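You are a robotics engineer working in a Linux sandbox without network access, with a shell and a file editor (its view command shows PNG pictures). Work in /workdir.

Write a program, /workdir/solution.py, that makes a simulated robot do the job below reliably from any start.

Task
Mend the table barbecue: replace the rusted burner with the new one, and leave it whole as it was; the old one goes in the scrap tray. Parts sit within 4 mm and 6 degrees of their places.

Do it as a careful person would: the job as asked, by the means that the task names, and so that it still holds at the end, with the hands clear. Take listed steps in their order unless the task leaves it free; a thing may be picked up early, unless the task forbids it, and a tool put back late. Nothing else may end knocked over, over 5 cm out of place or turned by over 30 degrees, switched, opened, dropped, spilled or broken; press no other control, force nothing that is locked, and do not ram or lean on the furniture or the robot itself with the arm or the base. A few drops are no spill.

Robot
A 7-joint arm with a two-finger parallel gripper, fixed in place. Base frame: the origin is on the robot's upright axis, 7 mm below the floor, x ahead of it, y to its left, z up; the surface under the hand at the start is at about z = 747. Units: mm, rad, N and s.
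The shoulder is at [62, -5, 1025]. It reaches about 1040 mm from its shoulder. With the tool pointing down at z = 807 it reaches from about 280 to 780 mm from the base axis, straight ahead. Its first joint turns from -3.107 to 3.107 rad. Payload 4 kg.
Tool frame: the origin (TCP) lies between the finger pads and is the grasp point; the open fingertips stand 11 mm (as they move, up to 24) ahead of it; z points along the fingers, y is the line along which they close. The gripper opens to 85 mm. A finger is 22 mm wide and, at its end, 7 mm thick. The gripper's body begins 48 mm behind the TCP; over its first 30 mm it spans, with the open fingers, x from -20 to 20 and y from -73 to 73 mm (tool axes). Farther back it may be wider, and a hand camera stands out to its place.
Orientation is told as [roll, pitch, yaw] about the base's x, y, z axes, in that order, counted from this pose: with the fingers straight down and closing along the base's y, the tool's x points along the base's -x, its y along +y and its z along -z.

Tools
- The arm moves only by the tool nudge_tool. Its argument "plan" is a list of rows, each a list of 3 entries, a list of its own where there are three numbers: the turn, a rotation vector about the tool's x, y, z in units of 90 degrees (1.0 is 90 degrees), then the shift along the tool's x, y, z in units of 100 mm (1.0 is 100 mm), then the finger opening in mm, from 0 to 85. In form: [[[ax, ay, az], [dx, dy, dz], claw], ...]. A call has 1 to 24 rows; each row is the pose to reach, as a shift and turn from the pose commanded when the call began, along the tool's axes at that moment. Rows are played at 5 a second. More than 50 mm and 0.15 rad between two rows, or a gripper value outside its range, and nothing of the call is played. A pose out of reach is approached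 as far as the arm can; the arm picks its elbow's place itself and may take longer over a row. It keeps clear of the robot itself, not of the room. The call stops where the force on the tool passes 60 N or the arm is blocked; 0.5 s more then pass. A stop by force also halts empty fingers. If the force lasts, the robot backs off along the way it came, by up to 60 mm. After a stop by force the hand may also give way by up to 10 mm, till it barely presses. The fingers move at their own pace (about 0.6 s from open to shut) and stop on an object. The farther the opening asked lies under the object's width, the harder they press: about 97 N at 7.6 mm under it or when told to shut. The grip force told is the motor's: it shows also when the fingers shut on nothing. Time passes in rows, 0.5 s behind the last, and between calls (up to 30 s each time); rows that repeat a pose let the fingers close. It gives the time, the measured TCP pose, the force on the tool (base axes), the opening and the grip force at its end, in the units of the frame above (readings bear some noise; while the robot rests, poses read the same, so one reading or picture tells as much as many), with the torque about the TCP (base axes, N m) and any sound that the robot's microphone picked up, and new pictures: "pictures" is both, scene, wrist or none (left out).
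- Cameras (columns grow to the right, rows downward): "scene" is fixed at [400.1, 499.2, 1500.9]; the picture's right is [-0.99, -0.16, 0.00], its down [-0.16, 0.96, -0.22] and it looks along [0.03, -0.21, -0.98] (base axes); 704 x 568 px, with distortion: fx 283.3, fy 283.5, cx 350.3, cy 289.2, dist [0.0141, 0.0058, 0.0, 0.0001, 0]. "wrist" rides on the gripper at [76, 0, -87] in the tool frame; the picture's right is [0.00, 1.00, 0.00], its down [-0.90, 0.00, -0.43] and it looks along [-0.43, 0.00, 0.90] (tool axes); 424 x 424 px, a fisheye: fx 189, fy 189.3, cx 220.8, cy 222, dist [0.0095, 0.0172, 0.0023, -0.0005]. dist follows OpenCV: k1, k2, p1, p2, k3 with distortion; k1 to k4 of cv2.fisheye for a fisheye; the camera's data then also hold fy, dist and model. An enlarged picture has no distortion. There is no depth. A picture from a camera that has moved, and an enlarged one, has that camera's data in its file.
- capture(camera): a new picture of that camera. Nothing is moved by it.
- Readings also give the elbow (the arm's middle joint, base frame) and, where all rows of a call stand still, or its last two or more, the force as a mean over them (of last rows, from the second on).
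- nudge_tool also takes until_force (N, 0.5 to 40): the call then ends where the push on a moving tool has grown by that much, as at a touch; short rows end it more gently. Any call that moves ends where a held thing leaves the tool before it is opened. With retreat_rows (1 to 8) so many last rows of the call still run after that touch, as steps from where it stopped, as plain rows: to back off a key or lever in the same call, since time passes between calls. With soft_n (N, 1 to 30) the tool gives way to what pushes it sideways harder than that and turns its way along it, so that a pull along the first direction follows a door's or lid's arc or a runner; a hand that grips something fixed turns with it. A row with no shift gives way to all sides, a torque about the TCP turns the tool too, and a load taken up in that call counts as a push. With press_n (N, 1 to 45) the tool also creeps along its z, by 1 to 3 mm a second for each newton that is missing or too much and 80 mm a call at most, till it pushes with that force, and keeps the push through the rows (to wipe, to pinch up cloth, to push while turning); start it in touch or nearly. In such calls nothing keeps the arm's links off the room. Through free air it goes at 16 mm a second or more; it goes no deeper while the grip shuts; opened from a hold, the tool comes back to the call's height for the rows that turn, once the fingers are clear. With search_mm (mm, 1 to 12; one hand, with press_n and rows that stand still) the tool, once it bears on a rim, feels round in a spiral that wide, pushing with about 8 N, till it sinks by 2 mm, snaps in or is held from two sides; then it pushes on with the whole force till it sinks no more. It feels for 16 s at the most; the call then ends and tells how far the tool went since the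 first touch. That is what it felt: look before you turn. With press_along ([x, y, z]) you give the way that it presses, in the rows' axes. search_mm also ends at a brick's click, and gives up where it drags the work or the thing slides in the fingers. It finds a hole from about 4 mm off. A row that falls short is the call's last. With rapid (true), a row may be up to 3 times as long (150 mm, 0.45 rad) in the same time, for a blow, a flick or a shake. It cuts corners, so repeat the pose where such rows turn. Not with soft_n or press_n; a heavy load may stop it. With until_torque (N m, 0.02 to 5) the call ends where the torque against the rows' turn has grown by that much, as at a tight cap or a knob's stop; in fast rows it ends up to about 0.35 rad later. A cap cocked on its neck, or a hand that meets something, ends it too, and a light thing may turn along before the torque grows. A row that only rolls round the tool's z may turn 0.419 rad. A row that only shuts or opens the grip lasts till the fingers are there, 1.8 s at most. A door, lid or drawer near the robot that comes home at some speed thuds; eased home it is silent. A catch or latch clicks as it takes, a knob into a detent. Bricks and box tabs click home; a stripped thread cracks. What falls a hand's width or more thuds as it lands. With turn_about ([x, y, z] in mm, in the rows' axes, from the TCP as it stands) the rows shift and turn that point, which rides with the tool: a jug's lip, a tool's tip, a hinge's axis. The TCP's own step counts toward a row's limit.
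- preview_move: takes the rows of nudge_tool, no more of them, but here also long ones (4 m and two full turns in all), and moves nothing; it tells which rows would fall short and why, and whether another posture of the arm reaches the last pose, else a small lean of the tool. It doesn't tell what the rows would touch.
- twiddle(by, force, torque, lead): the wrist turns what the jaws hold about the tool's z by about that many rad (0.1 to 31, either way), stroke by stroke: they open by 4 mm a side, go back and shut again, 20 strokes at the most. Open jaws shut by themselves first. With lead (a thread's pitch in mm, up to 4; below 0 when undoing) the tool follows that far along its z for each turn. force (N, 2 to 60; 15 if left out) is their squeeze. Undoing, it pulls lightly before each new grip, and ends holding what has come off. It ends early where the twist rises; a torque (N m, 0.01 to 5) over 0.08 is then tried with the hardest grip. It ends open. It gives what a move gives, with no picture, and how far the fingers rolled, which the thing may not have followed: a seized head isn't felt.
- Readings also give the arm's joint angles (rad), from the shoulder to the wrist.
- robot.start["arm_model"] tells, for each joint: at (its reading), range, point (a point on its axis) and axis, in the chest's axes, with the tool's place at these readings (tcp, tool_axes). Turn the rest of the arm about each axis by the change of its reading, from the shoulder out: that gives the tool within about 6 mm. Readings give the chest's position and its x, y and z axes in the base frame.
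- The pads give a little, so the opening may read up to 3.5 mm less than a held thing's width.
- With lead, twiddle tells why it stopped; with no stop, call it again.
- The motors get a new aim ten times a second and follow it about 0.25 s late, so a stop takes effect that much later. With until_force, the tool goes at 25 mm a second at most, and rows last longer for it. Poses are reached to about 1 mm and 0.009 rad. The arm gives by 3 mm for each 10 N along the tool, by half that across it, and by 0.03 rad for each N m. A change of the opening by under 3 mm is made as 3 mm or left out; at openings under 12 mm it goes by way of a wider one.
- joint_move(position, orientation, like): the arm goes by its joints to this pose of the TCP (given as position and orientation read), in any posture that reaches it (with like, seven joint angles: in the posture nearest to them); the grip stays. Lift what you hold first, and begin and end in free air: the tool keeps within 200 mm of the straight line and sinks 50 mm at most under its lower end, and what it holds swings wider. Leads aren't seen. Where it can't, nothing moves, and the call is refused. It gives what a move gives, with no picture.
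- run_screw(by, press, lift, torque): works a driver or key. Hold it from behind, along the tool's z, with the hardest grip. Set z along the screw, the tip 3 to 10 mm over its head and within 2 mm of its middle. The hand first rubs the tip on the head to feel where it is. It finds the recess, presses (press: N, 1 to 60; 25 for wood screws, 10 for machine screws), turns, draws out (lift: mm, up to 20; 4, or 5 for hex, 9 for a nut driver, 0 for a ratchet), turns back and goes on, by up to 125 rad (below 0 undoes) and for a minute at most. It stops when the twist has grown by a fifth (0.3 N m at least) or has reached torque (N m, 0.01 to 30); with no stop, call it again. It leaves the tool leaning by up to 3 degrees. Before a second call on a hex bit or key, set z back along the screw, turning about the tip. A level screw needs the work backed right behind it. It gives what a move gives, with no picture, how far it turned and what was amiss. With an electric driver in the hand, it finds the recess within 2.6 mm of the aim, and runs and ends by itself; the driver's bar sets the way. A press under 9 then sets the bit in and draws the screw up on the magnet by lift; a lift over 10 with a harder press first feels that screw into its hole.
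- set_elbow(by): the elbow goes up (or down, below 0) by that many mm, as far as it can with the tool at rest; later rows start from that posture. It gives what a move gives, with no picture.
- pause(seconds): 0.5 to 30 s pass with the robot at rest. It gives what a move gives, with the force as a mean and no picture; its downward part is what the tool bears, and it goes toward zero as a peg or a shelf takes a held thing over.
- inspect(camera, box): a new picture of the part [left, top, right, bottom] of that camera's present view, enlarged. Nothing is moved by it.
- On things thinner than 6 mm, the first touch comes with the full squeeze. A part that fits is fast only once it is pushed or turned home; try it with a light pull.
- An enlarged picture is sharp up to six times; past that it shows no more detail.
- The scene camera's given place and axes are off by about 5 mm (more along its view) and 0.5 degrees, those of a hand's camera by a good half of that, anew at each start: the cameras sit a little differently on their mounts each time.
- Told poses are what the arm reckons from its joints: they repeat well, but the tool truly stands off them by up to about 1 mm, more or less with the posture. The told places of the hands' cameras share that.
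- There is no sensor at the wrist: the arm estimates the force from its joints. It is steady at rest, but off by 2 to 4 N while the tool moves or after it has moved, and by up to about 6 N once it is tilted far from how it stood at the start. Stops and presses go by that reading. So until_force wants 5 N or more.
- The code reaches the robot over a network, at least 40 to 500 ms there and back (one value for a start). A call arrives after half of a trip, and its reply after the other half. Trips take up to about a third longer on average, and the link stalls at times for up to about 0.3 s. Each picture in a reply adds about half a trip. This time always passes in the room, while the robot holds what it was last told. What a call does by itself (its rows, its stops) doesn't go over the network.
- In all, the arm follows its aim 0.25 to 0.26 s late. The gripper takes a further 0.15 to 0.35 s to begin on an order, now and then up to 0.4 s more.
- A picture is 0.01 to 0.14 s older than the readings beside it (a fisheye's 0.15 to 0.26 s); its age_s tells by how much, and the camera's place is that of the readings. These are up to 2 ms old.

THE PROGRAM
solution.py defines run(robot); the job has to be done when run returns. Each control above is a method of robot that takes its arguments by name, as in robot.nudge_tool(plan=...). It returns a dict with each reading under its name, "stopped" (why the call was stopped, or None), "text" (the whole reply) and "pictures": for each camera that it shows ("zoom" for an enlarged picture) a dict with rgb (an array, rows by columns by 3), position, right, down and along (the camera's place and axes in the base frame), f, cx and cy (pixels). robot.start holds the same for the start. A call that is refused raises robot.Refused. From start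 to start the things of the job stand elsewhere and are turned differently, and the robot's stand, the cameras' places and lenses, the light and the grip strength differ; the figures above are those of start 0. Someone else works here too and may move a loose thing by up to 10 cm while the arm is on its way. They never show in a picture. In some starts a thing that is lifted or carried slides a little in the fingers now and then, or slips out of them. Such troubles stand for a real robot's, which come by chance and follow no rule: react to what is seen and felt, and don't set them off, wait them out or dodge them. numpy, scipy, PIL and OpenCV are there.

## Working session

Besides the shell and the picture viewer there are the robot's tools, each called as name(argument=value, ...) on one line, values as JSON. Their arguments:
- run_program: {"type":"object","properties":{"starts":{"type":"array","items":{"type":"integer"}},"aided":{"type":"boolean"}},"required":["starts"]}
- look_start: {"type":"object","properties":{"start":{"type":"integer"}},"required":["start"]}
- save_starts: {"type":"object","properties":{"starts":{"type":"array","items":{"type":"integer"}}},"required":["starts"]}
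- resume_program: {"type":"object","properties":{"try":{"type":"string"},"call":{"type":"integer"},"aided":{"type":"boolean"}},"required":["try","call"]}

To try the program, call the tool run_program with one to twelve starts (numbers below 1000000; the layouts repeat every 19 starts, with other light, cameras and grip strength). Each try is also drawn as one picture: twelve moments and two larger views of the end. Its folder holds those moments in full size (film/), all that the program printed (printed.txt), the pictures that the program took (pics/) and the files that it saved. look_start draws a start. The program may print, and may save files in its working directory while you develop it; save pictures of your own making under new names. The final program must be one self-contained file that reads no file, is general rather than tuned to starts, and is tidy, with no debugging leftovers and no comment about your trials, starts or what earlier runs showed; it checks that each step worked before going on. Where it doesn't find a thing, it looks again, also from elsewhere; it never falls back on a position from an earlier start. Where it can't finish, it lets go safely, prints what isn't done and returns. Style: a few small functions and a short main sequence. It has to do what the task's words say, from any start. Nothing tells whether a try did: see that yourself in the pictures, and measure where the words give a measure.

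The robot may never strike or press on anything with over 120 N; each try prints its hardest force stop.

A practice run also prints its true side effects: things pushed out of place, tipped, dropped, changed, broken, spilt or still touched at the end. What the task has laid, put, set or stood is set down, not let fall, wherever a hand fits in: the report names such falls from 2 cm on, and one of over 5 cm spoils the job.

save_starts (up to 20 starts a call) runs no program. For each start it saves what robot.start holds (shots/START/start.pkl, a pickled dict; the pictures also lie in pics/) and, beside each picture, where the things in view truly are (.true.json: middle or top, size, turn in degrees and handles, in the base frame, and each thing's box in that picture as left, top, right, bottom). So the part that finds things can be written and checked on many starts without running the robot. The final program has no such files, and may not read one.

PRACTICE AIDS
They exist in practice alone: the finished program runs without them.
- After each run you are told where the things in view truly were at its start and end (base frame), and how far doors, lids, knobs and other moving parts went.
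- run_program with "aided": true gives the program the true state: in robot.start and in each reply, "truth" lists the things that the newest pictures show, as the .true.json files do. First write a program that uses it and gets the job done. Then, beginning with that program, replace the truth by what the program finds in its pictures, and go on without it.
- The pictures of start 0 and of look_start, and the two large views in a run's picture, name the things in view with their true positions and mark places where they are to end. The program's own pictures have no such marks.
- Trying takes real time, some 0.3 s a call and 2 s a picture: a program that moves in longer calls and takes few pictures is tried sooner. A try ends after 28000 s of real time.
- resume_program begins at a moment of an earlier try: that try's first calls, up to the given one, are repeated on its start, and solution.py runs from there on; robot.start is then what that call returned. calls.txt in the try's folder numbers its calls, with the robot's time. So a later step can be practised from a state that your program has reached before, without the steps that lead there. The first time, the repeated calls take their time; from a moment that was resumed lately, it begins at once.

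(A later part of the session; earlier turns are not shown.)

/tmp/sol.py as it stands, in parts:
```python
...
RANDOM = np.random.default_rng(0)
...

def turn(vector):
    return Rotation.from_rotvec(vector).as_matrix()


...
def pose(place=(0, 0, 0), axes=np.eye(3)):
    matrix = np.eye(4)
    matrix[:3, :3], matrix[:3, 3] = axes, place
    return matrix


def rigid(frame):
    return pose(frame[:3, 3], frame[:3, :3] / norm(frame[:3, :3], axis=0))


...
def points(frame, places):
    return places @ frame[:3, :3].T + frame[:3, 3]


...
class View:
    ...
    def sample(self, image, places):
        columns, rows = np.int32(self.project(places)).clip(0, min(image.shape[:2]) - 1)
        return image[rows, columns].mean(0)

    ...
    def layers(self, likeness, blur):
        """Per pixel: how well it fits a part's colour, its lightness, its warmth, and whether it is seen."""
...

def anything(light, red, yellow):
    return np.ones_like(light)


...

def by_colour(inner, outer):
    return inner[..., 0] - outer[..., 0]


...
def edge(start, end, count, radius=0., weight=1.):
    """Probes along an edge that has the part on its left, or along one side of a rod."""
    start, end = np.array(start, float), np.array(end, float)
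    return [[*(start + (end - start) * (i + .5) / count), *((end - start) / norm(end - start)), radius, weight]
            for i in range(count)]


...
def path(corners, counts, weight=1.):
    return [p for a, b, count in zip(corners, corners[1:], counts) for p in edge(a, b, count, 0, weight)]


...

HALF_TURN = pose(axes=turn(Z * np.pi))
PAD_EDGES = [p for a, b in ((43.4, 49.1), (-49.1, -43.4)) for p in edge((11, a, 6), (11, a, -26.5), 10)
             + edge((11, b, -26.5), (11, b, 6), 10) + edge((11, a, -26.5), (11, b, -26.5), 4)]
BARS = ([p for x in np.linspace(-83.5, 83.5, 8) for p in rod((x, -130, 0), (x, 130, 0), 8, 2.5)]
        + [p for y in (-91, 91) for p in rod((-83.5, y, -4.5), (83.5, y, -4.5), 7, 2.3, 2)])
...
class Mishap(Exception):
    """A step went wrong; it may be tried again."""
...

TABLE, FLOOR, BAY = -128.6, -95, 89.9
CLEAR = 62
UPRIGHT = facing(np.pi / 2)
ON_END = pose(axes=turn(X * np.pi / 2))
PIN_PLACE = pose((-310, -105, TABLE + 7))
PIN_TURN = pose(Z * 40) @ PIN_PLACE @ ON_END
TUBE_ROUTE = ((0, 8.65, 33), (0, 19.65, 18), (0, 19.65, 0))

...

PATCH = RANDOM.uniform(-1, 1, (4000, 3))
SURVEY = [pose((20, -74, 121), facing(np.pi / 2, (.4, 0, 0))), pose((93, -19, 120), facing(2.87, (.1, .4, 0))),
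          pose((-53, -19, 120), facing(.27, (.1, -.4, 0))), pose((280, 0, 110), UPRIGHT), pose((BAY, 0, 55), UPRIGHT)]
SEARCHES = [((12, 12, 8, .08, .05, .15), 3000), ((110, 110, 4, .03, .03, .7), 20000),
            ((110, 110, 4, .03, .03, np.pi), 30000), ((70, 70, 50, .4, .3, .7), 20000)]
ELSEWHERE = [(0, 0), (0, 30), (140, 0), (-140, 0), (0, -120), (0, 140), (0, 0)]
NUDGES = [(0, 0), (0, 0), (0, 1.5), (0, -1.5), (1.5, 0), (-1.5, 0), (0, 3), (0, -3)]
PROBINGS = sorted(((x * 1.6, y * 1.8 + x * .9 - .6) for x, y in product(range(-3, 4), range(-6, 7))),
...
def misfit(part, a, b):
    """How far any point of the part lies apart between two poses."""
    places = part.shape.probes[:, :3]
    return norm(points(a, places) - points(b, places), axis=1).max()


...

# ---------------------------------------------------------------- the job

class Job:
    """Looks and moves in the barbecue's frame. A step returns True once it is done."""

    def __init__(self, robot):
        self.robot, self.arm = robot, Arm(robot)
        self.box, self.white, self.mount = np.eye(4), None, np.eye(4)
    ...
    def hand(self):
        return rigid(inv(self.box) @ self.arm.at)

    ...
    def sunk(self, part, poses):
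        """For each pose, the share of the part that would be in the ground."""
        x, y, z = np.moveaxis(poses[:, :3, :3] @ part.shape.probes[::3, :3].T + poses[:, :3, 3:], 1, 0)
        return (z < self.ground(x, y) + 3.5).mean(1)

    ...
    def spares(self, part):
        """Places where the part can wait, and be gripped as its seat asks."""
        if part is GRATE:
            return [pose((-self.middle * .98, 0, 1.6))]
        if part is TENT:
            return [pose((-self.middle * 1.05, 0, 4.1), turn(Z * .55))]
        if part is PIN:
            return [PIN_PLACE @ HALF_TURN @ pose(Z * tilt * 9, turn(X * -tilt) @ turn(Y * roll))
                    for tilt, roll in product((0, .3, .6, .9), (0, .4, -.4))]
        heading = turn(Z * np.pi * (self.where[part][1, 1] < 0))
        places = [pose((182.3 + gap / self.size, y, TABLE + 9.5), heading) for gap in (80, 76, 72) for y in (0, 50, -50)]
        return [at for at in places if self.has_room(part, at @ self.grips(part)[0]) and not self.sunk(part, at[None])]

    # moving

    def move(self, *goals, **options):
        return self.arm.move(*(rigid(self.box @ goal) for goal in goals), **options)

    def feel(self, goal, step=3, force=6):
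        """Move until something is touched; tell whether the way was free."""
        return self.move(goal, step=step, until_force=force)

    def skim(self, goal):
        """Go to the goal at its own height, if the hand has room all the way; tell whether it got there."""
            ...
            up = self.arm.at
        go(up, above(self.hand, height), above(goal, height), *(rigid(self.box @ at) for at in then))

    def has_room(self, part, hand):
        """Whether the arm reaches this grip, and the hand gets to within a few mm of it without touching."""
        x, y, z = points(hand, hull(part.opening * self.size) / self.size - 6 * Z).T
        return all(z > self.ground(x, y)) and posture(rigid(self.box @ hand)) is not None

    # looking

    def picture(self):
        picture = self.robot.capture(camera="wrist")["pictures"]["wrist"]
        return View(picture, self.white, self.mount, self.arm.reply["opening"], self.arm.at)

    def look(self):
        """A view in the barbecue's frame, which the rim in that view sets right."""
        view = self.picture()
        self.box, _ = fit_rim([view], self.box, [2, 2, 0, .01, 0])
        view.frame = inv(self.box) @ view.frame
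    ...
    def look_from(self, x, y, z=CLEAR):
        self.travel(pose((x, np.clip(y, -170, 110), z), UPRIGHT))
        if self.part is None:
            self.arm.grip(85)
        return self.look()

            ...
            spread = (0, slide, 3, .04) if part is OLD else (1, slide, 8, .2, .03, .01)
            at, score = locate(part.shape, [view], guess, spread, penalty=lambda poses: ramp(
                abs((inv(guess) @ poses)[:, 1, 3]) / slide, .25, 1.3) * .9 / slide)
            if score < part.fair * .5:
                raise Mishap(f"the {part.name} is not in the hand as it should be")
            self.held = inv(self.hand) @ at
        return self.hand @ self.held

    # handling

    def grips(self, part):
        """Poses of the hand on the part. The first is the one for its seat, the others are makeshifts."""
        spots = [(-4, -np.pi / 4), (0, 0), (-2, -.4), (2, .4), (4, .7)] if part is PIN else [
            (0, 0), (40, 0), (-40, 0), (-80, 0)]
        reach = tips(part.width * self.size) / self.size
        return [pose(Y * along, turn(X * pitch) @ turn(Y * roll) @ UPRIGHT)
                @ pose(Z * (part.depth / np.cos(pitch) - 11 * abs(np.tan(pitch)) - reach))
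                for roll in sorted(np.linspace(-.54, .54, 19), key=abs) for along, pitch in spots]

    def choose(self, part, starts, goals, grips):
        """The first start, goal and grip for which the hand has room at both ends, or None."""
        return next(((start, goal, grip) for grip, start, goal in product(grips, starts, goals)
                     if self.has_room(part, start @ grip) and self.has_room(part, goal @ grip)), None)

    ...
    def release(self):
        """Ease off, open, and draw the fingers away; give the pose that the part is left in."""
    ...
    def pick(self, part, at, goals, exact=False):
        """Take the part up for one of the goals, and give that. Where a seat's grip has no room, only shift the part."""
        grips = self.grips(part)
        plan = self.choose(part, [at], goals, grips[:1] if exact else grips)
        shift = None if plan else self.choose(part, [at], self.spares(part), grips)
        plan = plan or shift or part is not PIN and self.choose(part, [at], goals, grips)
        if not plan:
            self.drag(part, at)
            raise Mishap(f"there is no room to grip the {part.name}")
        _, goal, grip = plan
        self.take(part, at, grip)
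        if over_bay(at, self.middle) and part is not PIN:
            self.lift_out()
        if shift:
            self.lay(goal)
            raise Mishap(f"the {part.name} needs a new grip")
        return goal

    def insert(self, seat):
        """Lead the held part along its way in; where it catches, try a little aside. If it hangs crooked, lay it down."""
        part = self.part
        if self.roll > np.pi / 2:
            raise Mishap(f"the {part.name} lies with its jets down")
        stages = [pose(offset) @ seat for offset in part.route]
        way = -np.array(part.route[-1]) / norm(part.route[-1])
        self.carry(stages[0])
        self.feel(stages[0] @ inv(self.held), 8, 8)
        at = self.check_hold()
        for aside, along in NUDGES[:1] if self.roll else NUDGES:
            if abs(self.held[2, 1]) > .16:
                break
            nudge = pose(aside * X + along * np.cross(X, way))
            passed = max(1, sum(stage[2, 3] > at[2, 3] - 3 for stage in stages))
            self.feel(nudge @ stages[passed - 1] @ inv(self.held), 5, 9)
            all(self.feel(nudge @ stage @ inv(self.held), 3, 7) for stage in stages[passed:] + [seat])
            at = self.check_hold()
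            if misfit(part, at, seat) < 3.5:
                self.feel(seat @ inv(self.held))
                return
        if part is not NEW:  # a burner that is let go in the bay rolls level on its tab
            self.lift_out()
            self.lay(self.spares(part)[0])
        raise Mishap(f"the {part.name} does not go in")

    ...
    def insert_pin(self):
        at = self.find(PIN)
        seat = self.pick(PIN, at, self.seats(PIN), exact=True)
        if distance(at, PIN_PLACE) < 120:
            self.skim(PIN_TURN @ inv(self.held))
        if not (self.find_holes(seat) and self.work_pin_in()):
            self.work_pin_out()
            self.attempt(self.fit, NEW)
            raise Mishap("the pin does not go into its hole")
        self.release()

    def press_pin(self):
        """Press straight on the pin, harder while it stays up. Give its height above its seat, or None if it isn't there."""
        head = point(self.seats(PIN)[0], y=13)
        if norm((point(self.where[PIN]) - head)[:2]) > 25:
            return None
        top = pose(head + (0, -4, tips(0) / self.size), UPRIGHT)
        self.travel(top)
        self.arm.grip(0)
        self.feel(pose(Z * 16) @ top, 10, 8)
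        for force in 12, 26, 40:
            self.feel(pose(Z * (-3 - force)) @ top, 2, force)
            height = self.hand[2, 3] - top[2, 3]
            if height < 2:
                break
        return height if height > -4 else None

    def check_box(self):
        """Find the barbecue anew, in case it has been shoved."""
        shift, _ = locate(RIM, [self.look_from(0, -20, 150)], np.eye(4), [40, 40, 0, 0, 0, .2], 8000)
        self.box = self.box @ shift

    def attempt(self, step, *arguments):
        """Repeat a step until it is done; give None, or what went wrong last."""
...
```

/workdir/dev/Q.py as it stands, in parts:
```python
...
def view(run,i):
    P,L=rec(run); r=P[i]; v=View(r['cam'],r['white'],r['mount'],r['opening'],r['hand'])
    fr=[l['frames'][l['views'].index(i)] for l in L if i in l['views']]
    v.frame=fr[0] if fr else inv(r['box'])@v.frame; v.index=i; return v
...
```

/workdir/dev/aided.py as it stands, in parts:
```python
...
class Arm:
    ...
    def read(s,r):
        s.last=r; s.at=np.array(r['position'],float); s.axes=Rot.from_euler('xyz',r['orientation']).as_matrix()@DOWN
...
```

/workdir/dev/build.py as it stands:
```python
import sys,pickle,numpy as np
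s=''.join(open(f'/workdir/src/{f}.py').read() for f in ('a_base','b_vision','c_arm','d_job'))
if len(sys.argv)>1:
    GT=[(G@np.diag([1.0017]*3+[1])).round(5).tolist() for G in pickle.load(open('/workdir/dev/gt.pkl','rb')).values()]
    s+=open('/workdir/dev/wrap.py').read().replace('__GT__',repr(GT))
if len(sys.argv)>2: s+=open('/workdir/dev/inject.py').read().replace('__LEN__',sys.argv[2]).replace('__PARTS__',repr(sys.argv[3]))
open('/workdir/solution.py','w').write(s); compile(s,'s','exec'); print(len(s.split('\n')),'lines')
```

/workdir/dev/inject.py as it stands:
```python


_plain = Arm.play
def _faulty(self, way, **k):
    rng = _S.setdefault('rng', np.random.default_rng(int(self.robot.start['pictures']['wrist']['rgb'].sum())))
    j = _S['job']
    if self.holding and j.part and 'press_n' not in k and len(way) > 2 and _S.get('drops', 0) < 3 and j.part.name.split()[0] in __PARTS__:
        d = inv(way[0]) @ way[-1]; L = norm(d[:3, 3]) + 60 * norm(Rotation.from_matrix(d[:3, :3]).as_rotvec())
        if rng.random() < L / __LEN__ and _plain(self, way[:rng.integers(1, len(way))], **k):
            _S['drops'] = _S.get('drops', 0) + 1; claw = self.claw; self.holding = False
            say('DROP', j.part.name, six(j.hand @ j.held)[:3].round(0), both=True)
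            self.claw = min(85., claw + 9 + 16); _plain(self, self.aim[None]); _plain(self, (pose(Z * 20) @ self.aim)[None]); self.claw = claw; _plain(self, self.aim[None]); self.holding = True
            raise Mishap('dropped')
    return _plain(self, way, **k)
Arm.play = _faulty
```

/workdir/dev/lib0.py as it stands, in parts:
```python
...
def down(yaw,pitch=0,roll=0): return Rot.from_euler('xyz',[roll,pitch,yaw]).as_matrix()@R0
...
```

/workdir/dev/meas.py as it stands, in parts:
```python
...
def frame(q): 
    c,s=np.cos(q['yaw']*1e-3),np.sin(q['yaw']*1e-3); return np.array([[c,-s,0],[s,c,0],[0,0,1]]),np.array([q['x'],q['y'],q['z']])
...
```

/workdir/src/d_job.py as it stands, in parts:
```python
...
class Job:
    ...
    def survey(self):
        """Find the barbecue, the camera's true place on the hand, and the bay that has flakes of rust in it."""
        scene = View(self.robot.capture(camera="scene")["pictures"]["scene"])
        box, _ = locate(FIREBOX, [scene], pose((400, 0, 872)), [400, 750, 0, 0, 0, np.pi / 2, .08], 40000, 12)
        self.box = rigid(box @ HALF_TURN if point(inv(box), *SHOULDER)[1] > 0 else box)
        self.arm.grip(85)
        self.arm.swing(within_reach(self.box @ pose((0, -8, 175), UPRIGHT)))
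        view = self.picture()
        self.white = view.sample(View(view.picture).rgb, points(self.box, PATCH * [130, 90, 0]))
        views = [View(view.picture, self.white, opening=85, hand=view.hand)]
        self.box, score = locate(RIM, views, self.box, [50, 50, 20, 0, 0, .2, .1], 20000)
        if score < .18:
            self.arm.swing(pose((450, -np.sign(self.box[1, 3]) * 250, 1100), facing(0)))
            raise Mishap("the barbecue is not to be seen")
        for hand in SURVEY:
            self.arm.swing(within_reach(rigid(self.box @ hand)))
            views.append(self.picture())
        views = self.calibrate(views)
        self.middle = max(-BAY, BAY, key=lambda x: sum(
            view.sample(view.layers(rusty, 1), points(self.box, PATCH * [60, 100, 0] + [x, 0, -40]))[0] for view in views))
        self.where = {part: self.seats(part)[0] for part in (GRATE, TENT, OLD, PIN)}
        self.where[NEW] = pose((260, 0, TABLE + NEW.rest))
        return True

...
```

```bash
cd /workdir && cp -r src dev/src_056 && cat > /tmp/e.py <<'E'
import sys; sys.path.insert(0,'/workdir/dev'); from ed import *
sub(D,
'''TABLE, FLOOR, BAY = -128.6, -95, 89.9
CLEAR = 62
''','''TABLE, FLOOR = -128.6, -95  # heights of the barbecue's feet and of its floor
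BAY = 89.9  # from the middle of the barbecue to the middle of a bay
CLEAR = 62  # a height at which the hand passes over everything
''',
'''PIN_PLACE = pose((-310, -105, TABLE + 7))
PIN_TURN = pose(Z * 40) @ PIN_PLACE @ ON_END
''','''PIN_PLACE = pose((-310, -105, TABLE + 7))  # where the pin is laid aside
PIN_TURN = pose(Z * 40) @ PIN_PLACE @ ON_END  # where it is turned between lying and standing
''',
'''PATCH = RANDOM.uniform(-1, 1, (4000, 3))
SURVEY = [''','''# Spots for sampling colours, and poses of the hand from which the rim is measured.
PATCH = RANDOM.uniform(-1, 1, (4000, 3))
SURVEY = [''',
'''SEARCHES = [''','''# Ever wider searches in the same pictures, as (spread, tries), and shifts to further places to look from.
SEARCHES = [''',
'''NUDGES = [''','''# Offsets that are tried in turn when a part catches, and when the pin feels for a hole.
NUDGES = [''',
'''# ---------------------------------------------------------------- the job

class Job:
    """Looks and moves in the barbecue's frame. A step returns True once it is done."""
''','''# ---------------------------------------------------------------- moving about the barbecue

class Mover:
    """Knows where things are, and moves in the barbecue's frame.

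    `box` is that frame in the base frame, `where` has each part's last known pose, and `held` is
    the pose of `part` in the hand. `white` and `mount` correct the camera's colours and place.
    """
''',
'''    # moving

''','',
'''
    # looking
''','''

# ---------------------------------------------------------------- finding the parts

class Finder(Mover):
    """Finds the parts with the hand's camera."""
''',
'''
    # handling
''','''

# ---------------------------------------------------------------- handling the parts

class Handler(Finder):
    """Takes, carries, lays down and inserts the parts, feeling its way wherever it may touch."""
''',
'''
    # steps
''','''

# ---------------------------------------------------------------- the job

class Job(Handler):
    """The steps. Each returns True once it has found its work done."""
''',
'''        places = [pose((182.3 + gap / self.size, y, TABLE + 9.5), heading) for gap in (80, 76, 72) for y in (0, 50, -50)]
        return [at for at in places if self.has_room(part, at @ self.grips(part)[0]) and not self.sunk(part, at[None])]
''','''        places = [pose((182.3 + gap / self.size, y, TABLE + part.rest), heading)
                  for gap, y in product((80, 76, 72), (0, 50, -50))]
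        return [at for at in places if self.has_room(part, at @ self.grips(part)[0]) and not self.sunk(part, at[None])]
''',
'''        """Take the part up for one of the goals, and give that. Where a seat's grip has no room, only shift the part."""
''','''        """Take the part up for one of the goals, and give that. If a seat's grip has no room, only shift the part."""
''',
'''        shift = None if plan else self.choose(part, [at], self.spares(part), grips)
''','''        elsewhere = [spare for spare in self.spares(part) if misfit(part, at, spare) > 8 or part.width < 20]
        shift = None if plan else self.choose(part, [at], elsewhere, grips)
''',
'''        """Lead the held part along its way in; where it catches, try a little aside. If it hangs crooked, lay it down."""
''','''        """Lead the held part in; where it catches, try a little aside. If it hangs crooked, lay it down."""
''',
'''        """Press straight on the pin, harder while it stays up. Give its height above its seat, or None if it isn't there."""
''','''        """Press on the pin, harder while it stays up. Give its height above its seat, or None if it isn't there."""
''',
'''            raise Mishap("the pin does not go into its hole")
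        self.release()
''','''            raise Mishap("the pin does not go into its hole")
        self.release()
        self.check_box()
''',
'''        self.box = self.box @ shift
''','''        self.box = self.box @ shift
        self.look_from(self.middle, 0)
''')
s=open(D).read()
def cut(name):
    global s
    i=s.index(f'    def {name}('); j=s.index('\n\n',i)+2; t=s[i:j]; s=s[:i]+s[j:]; return t
def before(name,t):
    global s
    i=s.index(f'    def {name}('); s=s[:i]+t+s[i:]
before('spares',cut('grips')); before('search',cut('check_box'))
open(D,'w').write(s)
sub(A,'''def turn(vector):
''','''def turn(vector):
    """The rotation matrix of a rotation vector."""
''','''def rigid(frame):
''','''def rigid(frame):
    """This pose without its scale."""
''')
sub(B,'''def anything(light''','''# Likenesses: how well each pixel fits a part's colour.

def anything(light''','''def by_colour(''','''# Contrasts: how much the layers just inside and outside an outline look like its edge.

def by_colour(''',
'''HALF_TURN = pose(axes=turn(Z * np.pi))
''','''HALF_TURN = pose(axes=turn(Z * np.pi))

# Outlines of the finger pads, the grate, the flame tent, a burner and the pin. A weight under 0 asks for the opposite.
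''')
E
python3 /tmp/e.py; python3 dev/build.py; awk 'length>120{print FILENAME":"FNR": "$0}' solution.py; python3 -m pyflakes solution.py 2>&1 | head; python3 -m pycodestyle --max-line-length=120 solution.py 2>&1 | head -5; grep -n "^class \|^# ---" solution.py; cp solution.py /tmp/sol.py
```

```text
1108 lines
solution.py:981:             view.sample(view.layers(rusty, 1), points(self.box, PATCH * [60, 100, 0] + [x, 0, -40]))[0] for view in views))
python3.13: No module named pyflakes
python3.13: No module named pycodestyle
20:# ---------------------------------------------------------------- geometry
70:# ---------------------------------------------------------------- pictures
72:class View:
181:# ---------------------------------------------------------------- outlines
183:class Shape:
375:# ---------------------------------------------------------------- the arm
383:class Mishap(Exception):
450:class Arm:
520:# ---------------------------------------------------------------- the parts
565:# ---------------------------------------------------------------- moving about the barbecue
567:class Mover:
671:# ---------------------------------------------------------------- finding the parts
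673:class Finder(Mover):
764:# ---------------------------------------------------------------- handling the parts
766:class Handler(Finder):
957:# ---------------------------------------------------------------- the job
959:class Job(Handler):
```

```bash
cd /workdir && cat > /tmp/e.py <<'E'
import sys; sys.path.insert(0,'/workdir/dev'); from ed import *
sub(D,' > 8 or part.width < 20]',' > 8]',
'''        self.middle = max(-BAY, BAY, key=lambda x: sum(
            view.sample(view.layers(rusty, 1), points(self.box, PATCH * [60, 100, 0] + [x, 0, -40]))[0] for view in views))
''','''        spots = {x: points(self.box, PATCH * [60, 100, 0] + [x, 0, -40]) for x in (-BAY, BAY)}
        self.middle = max(spots, key=lambda x: sum(view.sample(view.layers(rusty, 1), spots[x])[0] for view in views))
''')
E
python3 /tmp/e.py; python3 dev/build.py dev
```

```text
1192 lines
```

run_program(starts=[132,134,135,136,137,138,139,140,141,142,146,148], aided=true)

```text
start 132: the program ran to its end; ended at 545 s after 258 calls; force stops 0; side effects: none; picture: runs/057_start132/film.png
truly, at the start (base frame, mm): burner middle [382.0, 56.0, 744.0], turned -86.0 degrees; flame tent middle [388.0, 406.0, 825.0], turned -83.0 degrees; flame tent middle [409.0, 234.0, 825.0], turned -83.0 degrees; wire grate middle [388.0, 406.0, 844.0], turned -83.0 degrees; wire grate middle [409.0, 234.0, 844.0], turned -83.0 degrees; scrap top [441.0, -47.0, 738.0], turned -75.0 degrees; scrap tray middle [441.0, -47.0, 751.0], turned -75.0 degrees; second barbecue dial middle [257.0, 216.0, 794.0], turned to 0.0 degrees (shut 0.0, open 90.0); table barbecue middle [393.0, 319.0, 797.0], turned -83.0 degrees; leaflet middle [754.0, 15.0, 858.0], turned -93.0 degrees
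truly, at the end (base frame, mm): burner middle [380.0, 405.0, 793.0], turned -83.0 degrees; flame tent middle [388.0, 406.0, 825.0], turned -83.0 degrees; flame tent middle [409.0, 233.0, 825.0], turned -83.0 degrees; wire grate middle [388.0, 406.0, 844.0], turned -83.0 degrees; wire grate middle [409.0, 233.0, 844.0], turned -83.0 degrees; rusted burner middle [443.0, -51.0, 747.0], turned -75.0 degrees; scrap top [441.0, -47.0, 738.0], turned -75.0 degrees; second barbecue dial middle [257.0, 216.0, 794.0], turned to 0.0 degrees (shut 0.0, open 90.0); table barbecue middle [393.0, 319.0, 797.0], turned -83.0 degrees; scrap tray middle [441.0, -47.0, 752.0], turned -75.0 degrees; first barbecue dial middle [237.0, 388.0, 794.0], turned to 0.0 degrees (shut 0.0, open 90.0); leaflet middle [754.0, 15.0, 858.0], turned -93.0 degrees
truly, parts that move: second barbecue dial turns from 0 (shut) to 90 (open) degrees: 0 at the start, 0 to 0 on the way, 0 at the end; first barbecue dial turns from 0 (shut) to 90 (open) degrees: 0 at the start, 0 to 0 on the way, 0 at the end
544 END grate[ 91   0 -16]0/0 tent[ 91   0 -35]0/0 burner[ 89  -8 -68]0/0 burner[ 387    0 -116]8/0 tray[ 383   -1 -111]8/0

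start 134: the program ran to its end; ended at 441 s after 242 calls; force stops 0; side effects: none; picture: runs/057_start134/film.png
truly, at the start (base frame, mm): burner middle [477.0, 389.0, 754.0], turned -49.0 degrees; flame tent middle [212.0, 639.0, 838.0], turned -46.0 degrees; flame tent middle [338.0, 511.0, 838.0], turned -46.0 degrees; wire grate middle [212.0, 639.0, 858.0], turned -46.0 degrees; wire grate middle [338.0, 511.0, 858.0], turned -46.0 degrees; scrap top [554.0, 273.0, 748.0], turned -41.0 degrees; first barbecue dial middle [99.0, 528.0, 806.0], turned to 0.0 degrees (shut 0.0, open 90.0); second barbecue dial middle [225.0, 400.0, 806.0], turned to 0.0 degrees (shut 0.0, open 90.0)
truly, at the end (base frame, mm): burner middle [207.0, 634.0, 805.0], turned -46.0 degrees; flame tent middle [211.0, 639.0, 838.0], turned -46.0 degrees; flame tent middle [337.0, 510.0, 838.0], turned -47.0 degrees; wire grate middle [213.0, 640.0, 858.0], turned -46.0 degrees; wire grate middle [337.0, 510.0, 858.0], turned -47.0 degrees; rusted burner middle [555.0, 273.0, 758.0], turned -41.0 degrees; scrap top [554.0, 273.0, 748.0], turned -41.0 degrees; table barbecue middle [270.0, 571.0, 809.0], turned -46.0 degrees; scrap tray middle [554.0, 273.0, 763.0], turned -41.0 degrees; leaflet middle [746.0, 556.0, 887.0], turned -43.0 degrees
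truly, parts that move: first barbecue dial turns from 0 (shut) to 90 (open) degrees: 0 at the start, 0 to 0 on the way, 0 at the end; second barbecue dial turns from 0 (shut) to 90 (open) degrees: 0 at the start, 0 to 0 on the way, 0 at the end
440 END grate[ 90  -1 -15]-2/0 tent[ 90  -1 -35]-2/0 burner[ 89 -10 -68]-0/0 burner[ 412  -12 -115]4/0 tray[ 411  -12 -110]4/0

start 135: the program ran to its end; ended at 513 s after 272 calls; force stops 0; side effects: none; picture: runs/057_start135/film.png
truly, at the start (base frame, mm): burner middle [317.0, 450.0, 745.0], turned 137.0 degrees; flame tent middle [60.0, 625.0, 823.0], turned -42.0 degrees; flame tent middle [185.0, 513.0, 823.0], turned -42.0 degrees; wire grate middle [60.0, 625.0, 842.0], turned -42.0 degrees; wire grate middle [185.0, 513.0, 842.0], turned -42.0 degrees; scrap top [395.0, 317.0, 740.0], turned -52.0 degrees; second barbecue dial middle [86.0, 403.0, 793.0], turned to 0.0 degrees (shut 0.0, open 90.0); table barbecue middle [119.0, 565.0, 796.0], turned -42.0 degrees; first barbecue dial middle [-39.0, 515.0, 793.0], turned to 0.0 degrees (shut 0.0, open 90.0); scrap tray middle [395.0, 317.0, 753.0], turned -52.0 degrees
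truly, at the end (base frame, mm): flame tent middle [60.0, 625.0, 823.0], turned -42.0 degrees; flame tent middle [186.0, 515.0, 823.0], turned -42.0 degrees; wire grate middle [60.0, 625.0, 842.0], turned -42.0 degrees; wire grate middle [186.0, 513.0, 842.0], turned -42.0 degrees; rusted burner middle [397.0, 319.0, 749.0], turned -51.0 degrees; scrap top [395.0, 317.0, 740.0], turned -52.0 degrees; second barbecue dial middle [87.0, 403.0, 793.0], turned to 0.0 degrees (shut 0.0, open 90.0); table barbecue middle [119.0, 565.0, 796.0], turned -42.0 degrees; first barbecue dial middle [-38.0, 515.0, 793.0], turned to 0.0 degrees (shut 0.0, open 90.0); scrap tray middle [395.0, 317.0, 753.0], turned -52.0 degrees; leaflet middle [572.0, 605.0, 876.0], turned -45.0 degrees
truly, parts that move: second barbecue dial turns from 0 (shut) to 90 (open) degrees: 0 at the start, 0 to 0 on the way, 0 at the end; first barbecue dial turns from 0 (shut) to 90 (open) degrees: 0 at the start, 0 to 0 on the way, 0 at the end
159 STOP stopped in row 8: the arm was blocked; the commanded pose is
162 STOP stopped in row 1: the arm was blocked (arm near the robot's 
259 MISHAP fit new burner : the new burner needs a new grip
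332 fit new burner x 3
513 END grate[ 91   1 -15]-0/0 tent[ 89   2 -36]-0/0 burner[ 91  -8 -69]-0/0 burner[ 397   -3 -115]-9/0 tray[ 397   -6 -110]-10/0

start 136: the program ran to its end; ended at 505 s after 239 calls; force stops 0; side effects: none; picture: runs/057_start136/film.png
truly, at the start (base frame, mm): burner middle [496.0, 405.0, 754.0], turned 129.0 degrees; flame tent middle [241.0, 642.0, 839.0], turned -49.0 degrees; flame tent middle [361.0, 506.0, 839.0], turned -49.0 degrees; wire grate middle [241.0, 642.0, 859.0], turned -49.0 degrees; wire grate middle [361.0, 506.0, 859.0], turned -49.0 degrees; scrap top [562.0, 267.0, 748.0], turned -39.0 degrees; first barbecue dial middle [121.0, 536.0, 806.0], turned to 0.0 degrees (shut 0.0, open 90.0); second barbecue dial middle [241.0, 400.0, 806.0], turned to 0.0 degrees (shut 0.0, open 90.0); table barbecue middle [296.0, 570.0, 809.0], turned -49.0 degrees
truly, at the end (base frame, mm): burner middle [235.0, 636.0, 805.0], turned -49.0 degrees; flame tent middle [241.0, 642.0, 839.0], turned -49.0 degrees; flame tent middle [362.0, 507.0, 839.0], turned -49.0 degrees; wire grate middle [241.0, 642.0, 859.0], turned -49.0 degrees; wire grate middle [362.0, 506.0, 859.0], turned -49.0 degrees; rusted burner middle [562.0, 267.0, 758.0], turned -38.0 degrees; scrap top [562.0, 267.0, 748.0], turned -39.0 degrees; second barbecue dial middle [241.0, 400.0, 806.0], turned to 0.0 degrees (shut 0.0, open 90.0); table barbecue middle [296.0, 570.0, 809.0], turned -49.0 degrees; first barbecue dial middle [121.0, 536.0, 806.0], turned to 0.0 degrees (shut 0.0, open 90.0); scrap tray middle [562.0, 267.0, 762.0], turned -39.0 degrees; leaflet middle [760.0, 524.0, 879.0], turned -42.0 degrees
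truly, parts that move: first barbecue dial turns from 0 (shut) to 90 (open) degrees: 0 at the start, 0 to 0 on the way, 0 at the end; second barbecue dial turns from 0 (shut) to 90 (open) degrees: 0 at the start, 0 to 0 on the way, 0 at the end
504 END grate[ 90   1 -15]-0/0 tent[ 90   2 -35]-0/0 burner[ 90  -9 -69]-0/0 burner[ 399   -7 -115]11/0 tray[ 399   -7 -111]10/0

start 137: the program ran to its end; ended at 501 s after 238 calls; force stops 0; side effects: none; picture: runs/057_start137/film.png
truly, at the start (base frame, mm): burner middle [550.0, 337.0, 755.0], turned 136.0 degrees; flame tent middle [281.0, 566.0, 835.0], turned -45.0 degrees; flame tent middle [401.0, 445.0, 835.0], turned -45.0 degrees; wire grate middle [281.0, 566.0, 854.0], turned -45.0 degrees; wire grate middle [401.0, 445.0, 854.0], turned -45.0 degrees; scrap top [622.0, 216.0, 750.0], turned -26.0 degrees; second barbecue dial middle [295.0, 339.0, 805.0], turned to 0.0 degrees (shut 0.0, open 90.0); first barbecue dial middle [174.0, 459.0, 805.0], turned to 0.0 degrees (shut 0.0, open 90.0); table barbecue middle [337.0, 501.0, 808.0], turned -45.0 degrees
truly, at the end (base frame, mm): burner middle [275.0, 560.0, 804.0], turned -45.0 degrees; flame tent middle [281.0, 566.0, 835.0], turned -45.0 degrees; flame tent middle [402.0, 445.0, 835.0], turned -45.0 degrees; wire grate middle [281.0, 566.0, 854.0], turned -45.0 degrees; wire grate middle [402.0, 445.0, 854.0], turned -45.0 degrees; rusted burner middle [623.0, 216.0, 759.0], turned -26.0 degrees; scrap top [622.0, 216.0, 750.0], turned -26.0 degrees; second barbecue dial middle [295.0, 339.0, 805.0], turned to 0.0 degrees (shut 0.0, open 90.0); table barbecue middle [337.0, 501.0, 808.0], turned -45.0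 degrees; first barbecue dial middle [174.0, 459.0, 805.0], turned to 0.0 degrees (shut 0.0, open 90.0); scrap tray middle [622.0, 216.0, 764.0], turned -26.0 degrees; leaflet middle [779.0, 514.0, 882.0], turned -45.0 degrees
truly, parts that move: second barbecue dial turns from 0 (shut) to 90 (open) degrees: 0 at the start, 0 to 0 on the way, 0 at the end; first barbecue dial turns from 0 (shut) to 90 (open) degrees: 0 at the start, 0 to 0 on the way, 0 at the end
500 END grate[ 90   1 -15]0/0 tent[ 90   1 -35]0/0 burner[ 90  -8 -68]0/0 burner[ 425   -5 -115]19/0 tray[ 424   -5 -110]19/0

start 138: the program ran to its end; ended at 456 s after 245 calls; force stops 0; side effects: none; picture: runs/057_start138/film.png
truly, at the start (base frame, mm): burner middle [157.0, 606.0, 810.0], turned -52.0 degrees; burner middle [365.0, 325.0, 759.0], turned -56.0 degrees; flame tent middle [163.0, 611.0, 843.0], turned -52.0 degrees; flame tent middle [274.0, 472.0, 843.0], turned -52.0 degrees; wire grate middle [163.0, 611.0, 862.0], turned -52.0 degrees; wire grate middle [274.0, 472.0, 862.0], turned -52.0 degrees; scrap top [495.0, 244.0, 754.0], turned -42.0 degrees; scrap tray middle [495.0, 244.0, 768.0], turned -42.0 degrees; second barbecue dial middle [151.0, 375.0, 811.0], turned to 0.0 degrees (shut 0.0, open 90.0); table barbecue middle [214.0, 538.0, 814.0], turned -52.0 degrees
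truly, at the end (base frame, mm): burner middle [157.0, 606.0, 810.0], turned -52.0 degrees; flame tent middle [163.0, 611.0, 843.0], turned -52.0 degrees; flame tent middle [274.0, 470.0, 843.0], turned -52.0 degrees; wire grate middle [163.0, 611.0, 862.0], turned -52.0 degrees; wire grate middle [275.0, 472.0, 862.0], turned -52.0 degrees; rusted burner middle [502.0, 248.0, 763.0], turned -42.0 degrees; scrap top [495.0, 244.0, 754.0], turned -42.0 degrees; second barbecue dial middle [151.0, 375.0, 811.0], turned to 0.0 degrees (shut 0.0, open 90.0); table barbecue middle [214.0, 538.0, 814.0], turned -52.0 degrees; first barbecue dial middle [40.0, 514.0, 811.0], turned to 0.0 degrees (shut 0.0, open 90.0); scrap tray middle [495.0, 244.0, 768.0], turned -42.0 degrees; leaflet middle [678.0, 498.0, 888.0], turned -58.0 degrees
truly, parts that move: second barbecue dial turns from 0 (shut) to 90 (open) degrees: 0 at the start, 0 to 0 on the way, 0 at the end; first barbecue dial turns from 0 (shut) to 90 (open) degrees: 0 at the start, 0 to 0 on the way, 0 at the end
456 END grate[ 90   1 -16]-0/0 tent[ 91  -1 -35]-0/0 burner[ 90  -9 -68]-0/0 burner[ 410   40 -116]10/0 tray[ 408   32 -111]10/0

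start 139: the program ran to its end; ended at 585 s after 271 calls; force stops 0; side effects: none; picture: runs/057_start139/film.png
truly, at the start (base frame, mm): burner middle [532.0, 46.0, 749.0], turned 85.0 degrees; flame tent middle [450.0, 391.0, 836.0], turned -91.0 degrees; flame tent middle [446.0, 205.0, 836.0], turned -91.0 degrees; wire grate middle [450.0, 391.0, 857.0], turned -91.0 degrees; wire grate middle [446.0, 205.0, 857.0], turned -91.0 degrees; scrap top [491.0, -94.0, 743.0], turned -96.0 degrees; first barbecue dial middle [286.0, 395.0, 803.0], turned to 0.0 degrees (shut 0.0, open 90.0); second barbecue dial middle [282.0, 209.0, 803.0], turned to 0.0 degrees (shut 0.0, open 90.0); table barbecue middle [442.0, 298.0, 806.0], turned -91.0 degrees
truly, at the end (base frame, mm): burner middle [441.0, 391.0, 802.0], turned -91.0 degrees; flame tent middle [450.0, 391.0, 836.0], turned -91.0 degrees; flame tent middle [446.0, 206.0, 836.0], turned -92.0 degrees; wire grate middle [450.0, 391.0, 857.0], turned -91.0 degrees; wire grate middle [446.0, 205.0, 857.0], turned -91.0 degrees; rusted burner middle [489.0, -95.0, 753.0], turned -96.0 degrees; scrap top [491.0, -94.0, 743.0], turned -96.0 degrees; second barbecue dial middle [282.0, 209.0, 803.0], turned to 0.0 degrees (shut 0.0, open 90.0); table barbecue middle [442.0, 298.0, 806.0], turned -91.0 degrees; first barbecue dial middle [286.0, 395.0, 803.0], turned to 0.0 degrees (shut 0.0, open 90.0); scrap tray middle [491.0, -94.0, 757.0], turned -96.0 degrees
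truly, parts that move: first barbecue dial turns from 0 (shut) to 90 (open) degrees: 0 at the start, 0 to 0 on the way, 0 at the end; second barbecue dial turns from 0 (shut) to 90 (open) degrees: 0 at the start, 0 to 0 on the way, 0 at the end
302 MISHAP fit new burner : the new burner needs a new grip
386 fit new burner x 3
585 END grate[ 90   0 -15]0/0 tent[ 89   0 -36]-1/0 burner[ 89  -8 -68]0/0 burner[ 379   48 -116]-5/0 tray[ 378   50 -112]-5/0

start 140: the program ran to its end; ended at 558 s after 259 calls; force stops 0; side effects: none; picture: runs/057_start140/film.png
truly, at the start (base frame, mm): burner middle [450.0, 294.0, 806.0], turned -93.0 degrees; burner middle [503.0, -15.0, 756.0], turned -98.0 degrees; flame tent middle [459.0, 293.0, 839.0], turned -93.0 degrees; flame tent middle [450.0, 116.0, 839.0], turned -93.0 degrees; wire grate middle [459.0, 293.0, 858.0], turned -93.0 degrees; wire grate middle [450.0, 116.0, 858.0], turned -93.0 degrees; scrap top [452.0, -153.0, 750.0], turned -80.0 degrees; first barbecue dial middle [303.0, 301.0, 807.0], turned to 0.0 degrees (shut 0.0, open 90.0); table barbecue middle [449.0, 205.0, 810.0], turned -93.0 degrees; second barbecue dial middle [294.0, 123.0, 807.0], turned to 0.0 degrees (shut 0.0, open 90.0)
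truly, at the end (base frame, mm): burner middle [450.0, 294.0, 806.0], turned -93.0 degrees; flame tent middle [459.0, 293.0, 839.0], turned -93.0 degrees; flame tent middle [450.0, 116.0, 839.0], turned -93.0 degrees; wire grate middle [459.0, 293.0, 858.0], turned -93.0 degrees; wire grate middle [451.0, 115.0, 858.0], turned -92.0 degrees; rusted burner middle [452.0, -155.0, 760.0], turned -79.0 degrees; scrap top [452.0, -154.0, 750.0], turned -79.0 degrees; second barbecue dial middle [294.0, 123.0, 807.0], turned to 0.0 degrees (shut 0.0, open 90.0); table barbecue middle [449.0, 205.0, 810.0], turned -93.0 degrees; scrap tray middle [452.0, -154.0, 764.0], turned -79.0 degrees; first barbecue dial middle [303.0, 301.0, 807.0], turned to 0.0 degrees (shut 0.0, open 90.0)
truly, parts that move: first barbecue dial turns from 0 (shut) to 90 (open) degrees: 0 at the start, 0 to 0 on the way, 0 at the end; second barbecue dial turns from 0 (shut) to 90 (open) degrees: 0 at the start, 0 to 0 on the way, 0 at the end
303 MISHAP fit new burner : the new burner needs a new grip
359 fit new burner x 3
557 END grate[ 91   1 -16]1/0 tent[ 90   0 -35]-0/0 burner[ 90  -7 -68]1/0 burner[ 363   15 -115]14/0 tray[ 362   15 -111]14/0

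start 141: the program ran to its end; ended at 513 s after 275 calls; force stops 0; side effects: none; picture: runs/057_start141/film.png
truly, at the start (base frame, mm): burner middle [260.0, 563.0, 806.0], turned -49.0 degrees; burner middle [449.0, 281.0, 755.0], turned 139.0 degrees; flame tent middle [267.0, 568.0, 839.0], turned -49.0 degrees; flame tent middle [384.0, 434.0, 839.0], turned -49.0 degrees; wire grate middle [267.0, 568.0, 859.0], turned -49.0 degrees; wire grate middle [384.0, 434.0, 859.0], turned -49.0 degrees; scrap top [572.0, 198.0, 750.0], turned -58.0 degrees; second barbecue dial middle [265.0, 330.0, 807.0], turned to 0.0 degrees (shut 0.0, open 90.0); scrap tray middle [572.0, 198.0, 765.0], turned -58.0 degrees; table barbecue middle [321.0, 497.0, 810.0], turned -49.0 degrees
truly, at the end (base frame, mm): burner middle [260.0, 563.0, 806.0], turned -49.0 degrees; flame tent middle [267.0, 568.0, 839.0], turned -49.0 degrees; flame tent middle [385.0, 434.0, 839.0], turned -49.0 degrees; wire grate middle [267.0, 568.0, 859.0], turned -49.0 degrees; wire grate middle [384.0, 433.0, 859.0], turned -49.0 degrees; rusted burner middle [575.0, 201.0, 760.0], turned -58.0 degrees; scrap top [572.0, 198.0, 750.0], turned -58.0 degrees; second barbecue dial middle [265.0, 330.0, 807.0], turned to 0.0 degrees (shut 0.0, open 90.0); table barbecue middle [321.0, 497.0, 810.0], turned -49.0 degrees; first barbecue dial middle [148.0, 465.0, 807.0], turned to 0.0 degrees (shut 0.0, open 90.0); scrap tray middle [572.0, 198.0, 765.0], turned -58.0 degrees; leaflet middle [739.0, 504.0, 875.0], turned -59.0 degrees
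truly, parts that move: second barbecue dial turns from 0 (shut) to 90 (open) degrees: 0 at the start, 0 to 0 on the way, 0 at the end; first barbecue dial turns from 0 (shut) to 90 (open) degrees: 0 at the start, 0 to 0 on the way, 0 at the end
258 MISHAP fit new burner : the new burner needs a new grip
329 fit new burner x 3
513 END grate[ 90   0 -15]0/0 tent[ 90   1 -35]0/0 burner[ 89  -9 -69]0/0 burner[ 391   -8 -115]-9/0 tray[ 392  -12 -110]-9/0

start 142: the program ran to its end; ended at 578 s after 279 calls; force stops 0; side effects: none; picture: runs/057_start142/film.png
truly, at the start (base frame, mm): burner middle [408.0, -357.0, 753.0], turned -125.0 degrees; flame tent middle [684.0, -146.0, 842.0], turned -131.0 degrees; flame tent middle [559.0, -288.0, 842.0], turned -131.0 degrees; wire grate middle [684.0, -146.0, 862.0], turned -131.0 degrees; wire grate middle [559.0, -288.0, 862.0], turned -131.0 degrees; scrap top [349.0, -481.0, 747.0], turned -129.0 degrees; second barbecue dial middle [434.0, -179.0, 808.0], turned to 0.0 degrees (shut 0.0, open 90.0); first barbecue dial middle [558.0, -36.0, 808.0], turned to 0.0 degrees (shut 0.0, open 90.0); table barbecue middle [617.0, -213.0, 811.0], turned -131.0 degrees
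truly, at the end (base frame, mm): burner middle [677.0, -140.0, 807.0], turned -131.0 degrees; flame tent middle [684.0, -146.0, 842.0], turned -131.0 degrees; flame tent middle [559.0, -289.0, 842.0], turned -131.0 degrees; wire grate middle [684.0, -146.0, 862.0], turned -131.0 degrees; wire grate middle [559.0, -289.0, 862.0], turned -131.0 degrees; rusted burner middle [348.0, -482.0, 757.0], turned -129.0 degrees; scrap top [349.0, -481.0, 747.0], turned -129.0 degrees; second barbecue dial middle [434.0, -179.0, 808.0], turned to 0.0 degrees (shut 0.0, open 90.0); table barbecue middle [617.0, -213.0, 811.0], turned -131.0 degrees; scrap tray middle [349.0, -481.0, 762.0], turned -129.0 degrees; leaflet middle [671.0, -634.0, 875.0], turned -125.0 degrees
truly, parts that move: second barbecue dial turns from 0 (shut) to 90 (open) degrees: 0 at the start, 0 to 0 on the way, 0 at the end; first barbecue dial turns from 0 (shut) to 90 (open) degrees: 0 at the start, 0 to 0 on the way, 0 at the end
166 MISHAP draw_pin : the part slipped out
182 draw_pin x 2
282 MISHAP fit new burner : the new burner needs a new grip
335 fit new burner x 3
372 MISHAP fit_pin : the part slipped out
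484 fit_pin x 3
577 END grate[ 90   0 -16]0/0 tent[ 90   0 -35]0/0 burner[ 90  -8 -68]0/0 burner[ 360  -30 -116]2/0 tray[ 359  -30 -111]2/0

start 146: the program ran to its end; ended at 582 s after 290 calls; force stops 0; side effects: none; picture: runs/057_start146/film.png
truly, at the start (base frame, mm): burner middle [444.0, 474.0, 747.0], turned 139.0 degrees; flame tent middle [168.0, 655.0, 825.0], turned -40.0 degrees; flame tent middle [296.0, 548.0, 825.0], turned -40.0 degrees; wire grate middle [168.0, 655.0, 843.0], turned -40.0 degrees; wire grate middle [296.0, 548.0, 843.0], turned -40.0 degrees; scrap top [524.0, 348.0, 742.0], turned -40.0 degrees; first barbecue dial middle [74.0, 542.0, 795.0], turned to -0.0 degrees (shut 0.0, open 90.0); second barbecue dial middle [202.0, 435.0, 795.0], turned to -0.0 degrees (shut 0.0, open 90.0); table barbecue middle [229.0, 597.0, 798.0], turned -40.0 degrees
truly, at the end (base frame, mm): flame tent middle [168.0, 655.0, 825.0], turned -40.0 degrees; flame tent middle [297.0, 548.0, 825.0], turned -40.0 degrees; wire grate middle [168.0, 655.0, 843.0], turned -40.0 degrees; wire grate middle [297.0, 548.0, 843.0], turned -40.0 degrees; rusted burner middle [526.0, 351.0, 751.0], turned -40.0 degrees; scrap top [524.0, 348.0, 742.0], turned -40.0 degrees; second barbecue dial middle [202.0, 435.0, 795.0], turned to 0.0 degrees (shut 0.0, open 90.0); table barbecue middle [229.0, 597.0, 798.0], turned -40.0 degrees; first barbecue dial middle [74.0, 542.0, 795.0], turned to 0.0 degrees (shut 0.0, open 90.0); scrap tray middle [524.0, 348.0, 756.0], turned -40.0 degrees; leaflet middle [636.0, 654.0, 875.0], turned -47.0 degrees
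truly, parts that move: first barbecue dial turns from 0 (shut) to 90 (open) degrees: -0 at the start, -0 to -0 on the way, 0 at the end; second barbecue dial turns from 0 (shut) to 90 (open) degrees: -0 at the start, -0 to -0 on the way, 0 at the end
258 MISHAP fit new burner : the fingers missed the new burner
326 MISHAP fit new burner : the new burner needs a new grip
408 fit new burner x 4
582 END grate[ 91   0 -16]-0/0 tent[ 91   0 -35]-0/0 burner[ 90  -9 -68]-0/0 burner[ 415   -4 -115]-0/0 tray[ 415   -8 -109]-0/0

start 148: the program ran to its end; ended at 514 s after 275 calls; force stops 0; side effects: none; picture: runs/057_start148/film.png
truly, at the start (base frame, mm): burner middle [465.0, 404.0, 745.0], turned -40.0 degrees; flame tent middle [230.0, 598.0, 830.0], turned -40.0 degrees; flame tent middle [367.0, 481.0, 830.0], turned -40.0 degrees; wire grate middle [230.0, 598.0, 849.0], turned -40.0 degrees; wire grate middle [367.0, 481.0, 849.0], turned -40.0 degrees; scrap top [600.0, 280.0, 739.0], turned -27.0 degrees; first barbecue dial middle [126.0, 476.0, 797.0], turned to 0.0 degrees (shut 0.0, open 90.0); second barbecue dial middle [264.0, 359.0, 797.0], turned to 0.0 degrees (shut 0.0, open 90.0); table barbecue middle [295.0, 535.0, 800.0], turned -40.0 degrees
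truly, at the end (base frame, mm): burner middle [224.0, 591.0, 796.0], turned -40.0 degrees; flame tent middle [230.0, 598.0, 830.0], turned -40.0 degrees; flame tent middle [368.0, 481.0, 830.0], turned -41.0 degrees; wire grate middle [230.0, 598.0, 849.0], turned -40.0 degrees; wire grate middle [368.0, 482.0, 849.0], turned -40.0 degrees; rusted burner middle [603.0, 285.0, 749.0], turned -27.0 degrees; scrap top [600.0, 280.0, 739.0], turned -27.0 degrees; table barbecue middle [295.0, 535.0, 800.0], turned -40.0 degrees; scrap tray middle [600.0, 280.0, 752.0], turned -27.0 degrees; leaflet middle [719.0, 575.0, 871.0], turned -36.0 degrees
truly, parts that move: first barbecue dial turns from 0 (shut) to 90 (open) degrees: 0 at the start, 0 to 0 on the way, 0 at the end; second barbecue dial turns from 0 (shut) to 90 (open) degrees: 0 at the start, 0 to 0 on the way, 0 at the end
249 MISHAP fit new burner : there is no room to grip the new burner
281 MISHAP fit new burner : the new burner needs a new grip
333 fit new burner x 4
514 END grate[ 89   1 -16]0/0 tent[ 90   1 -35]-1/0 burner[ 90  -9 -69]0/0 burner[ 394    4 -115]13/0 tray[ 394   -2 -112]13/0
```

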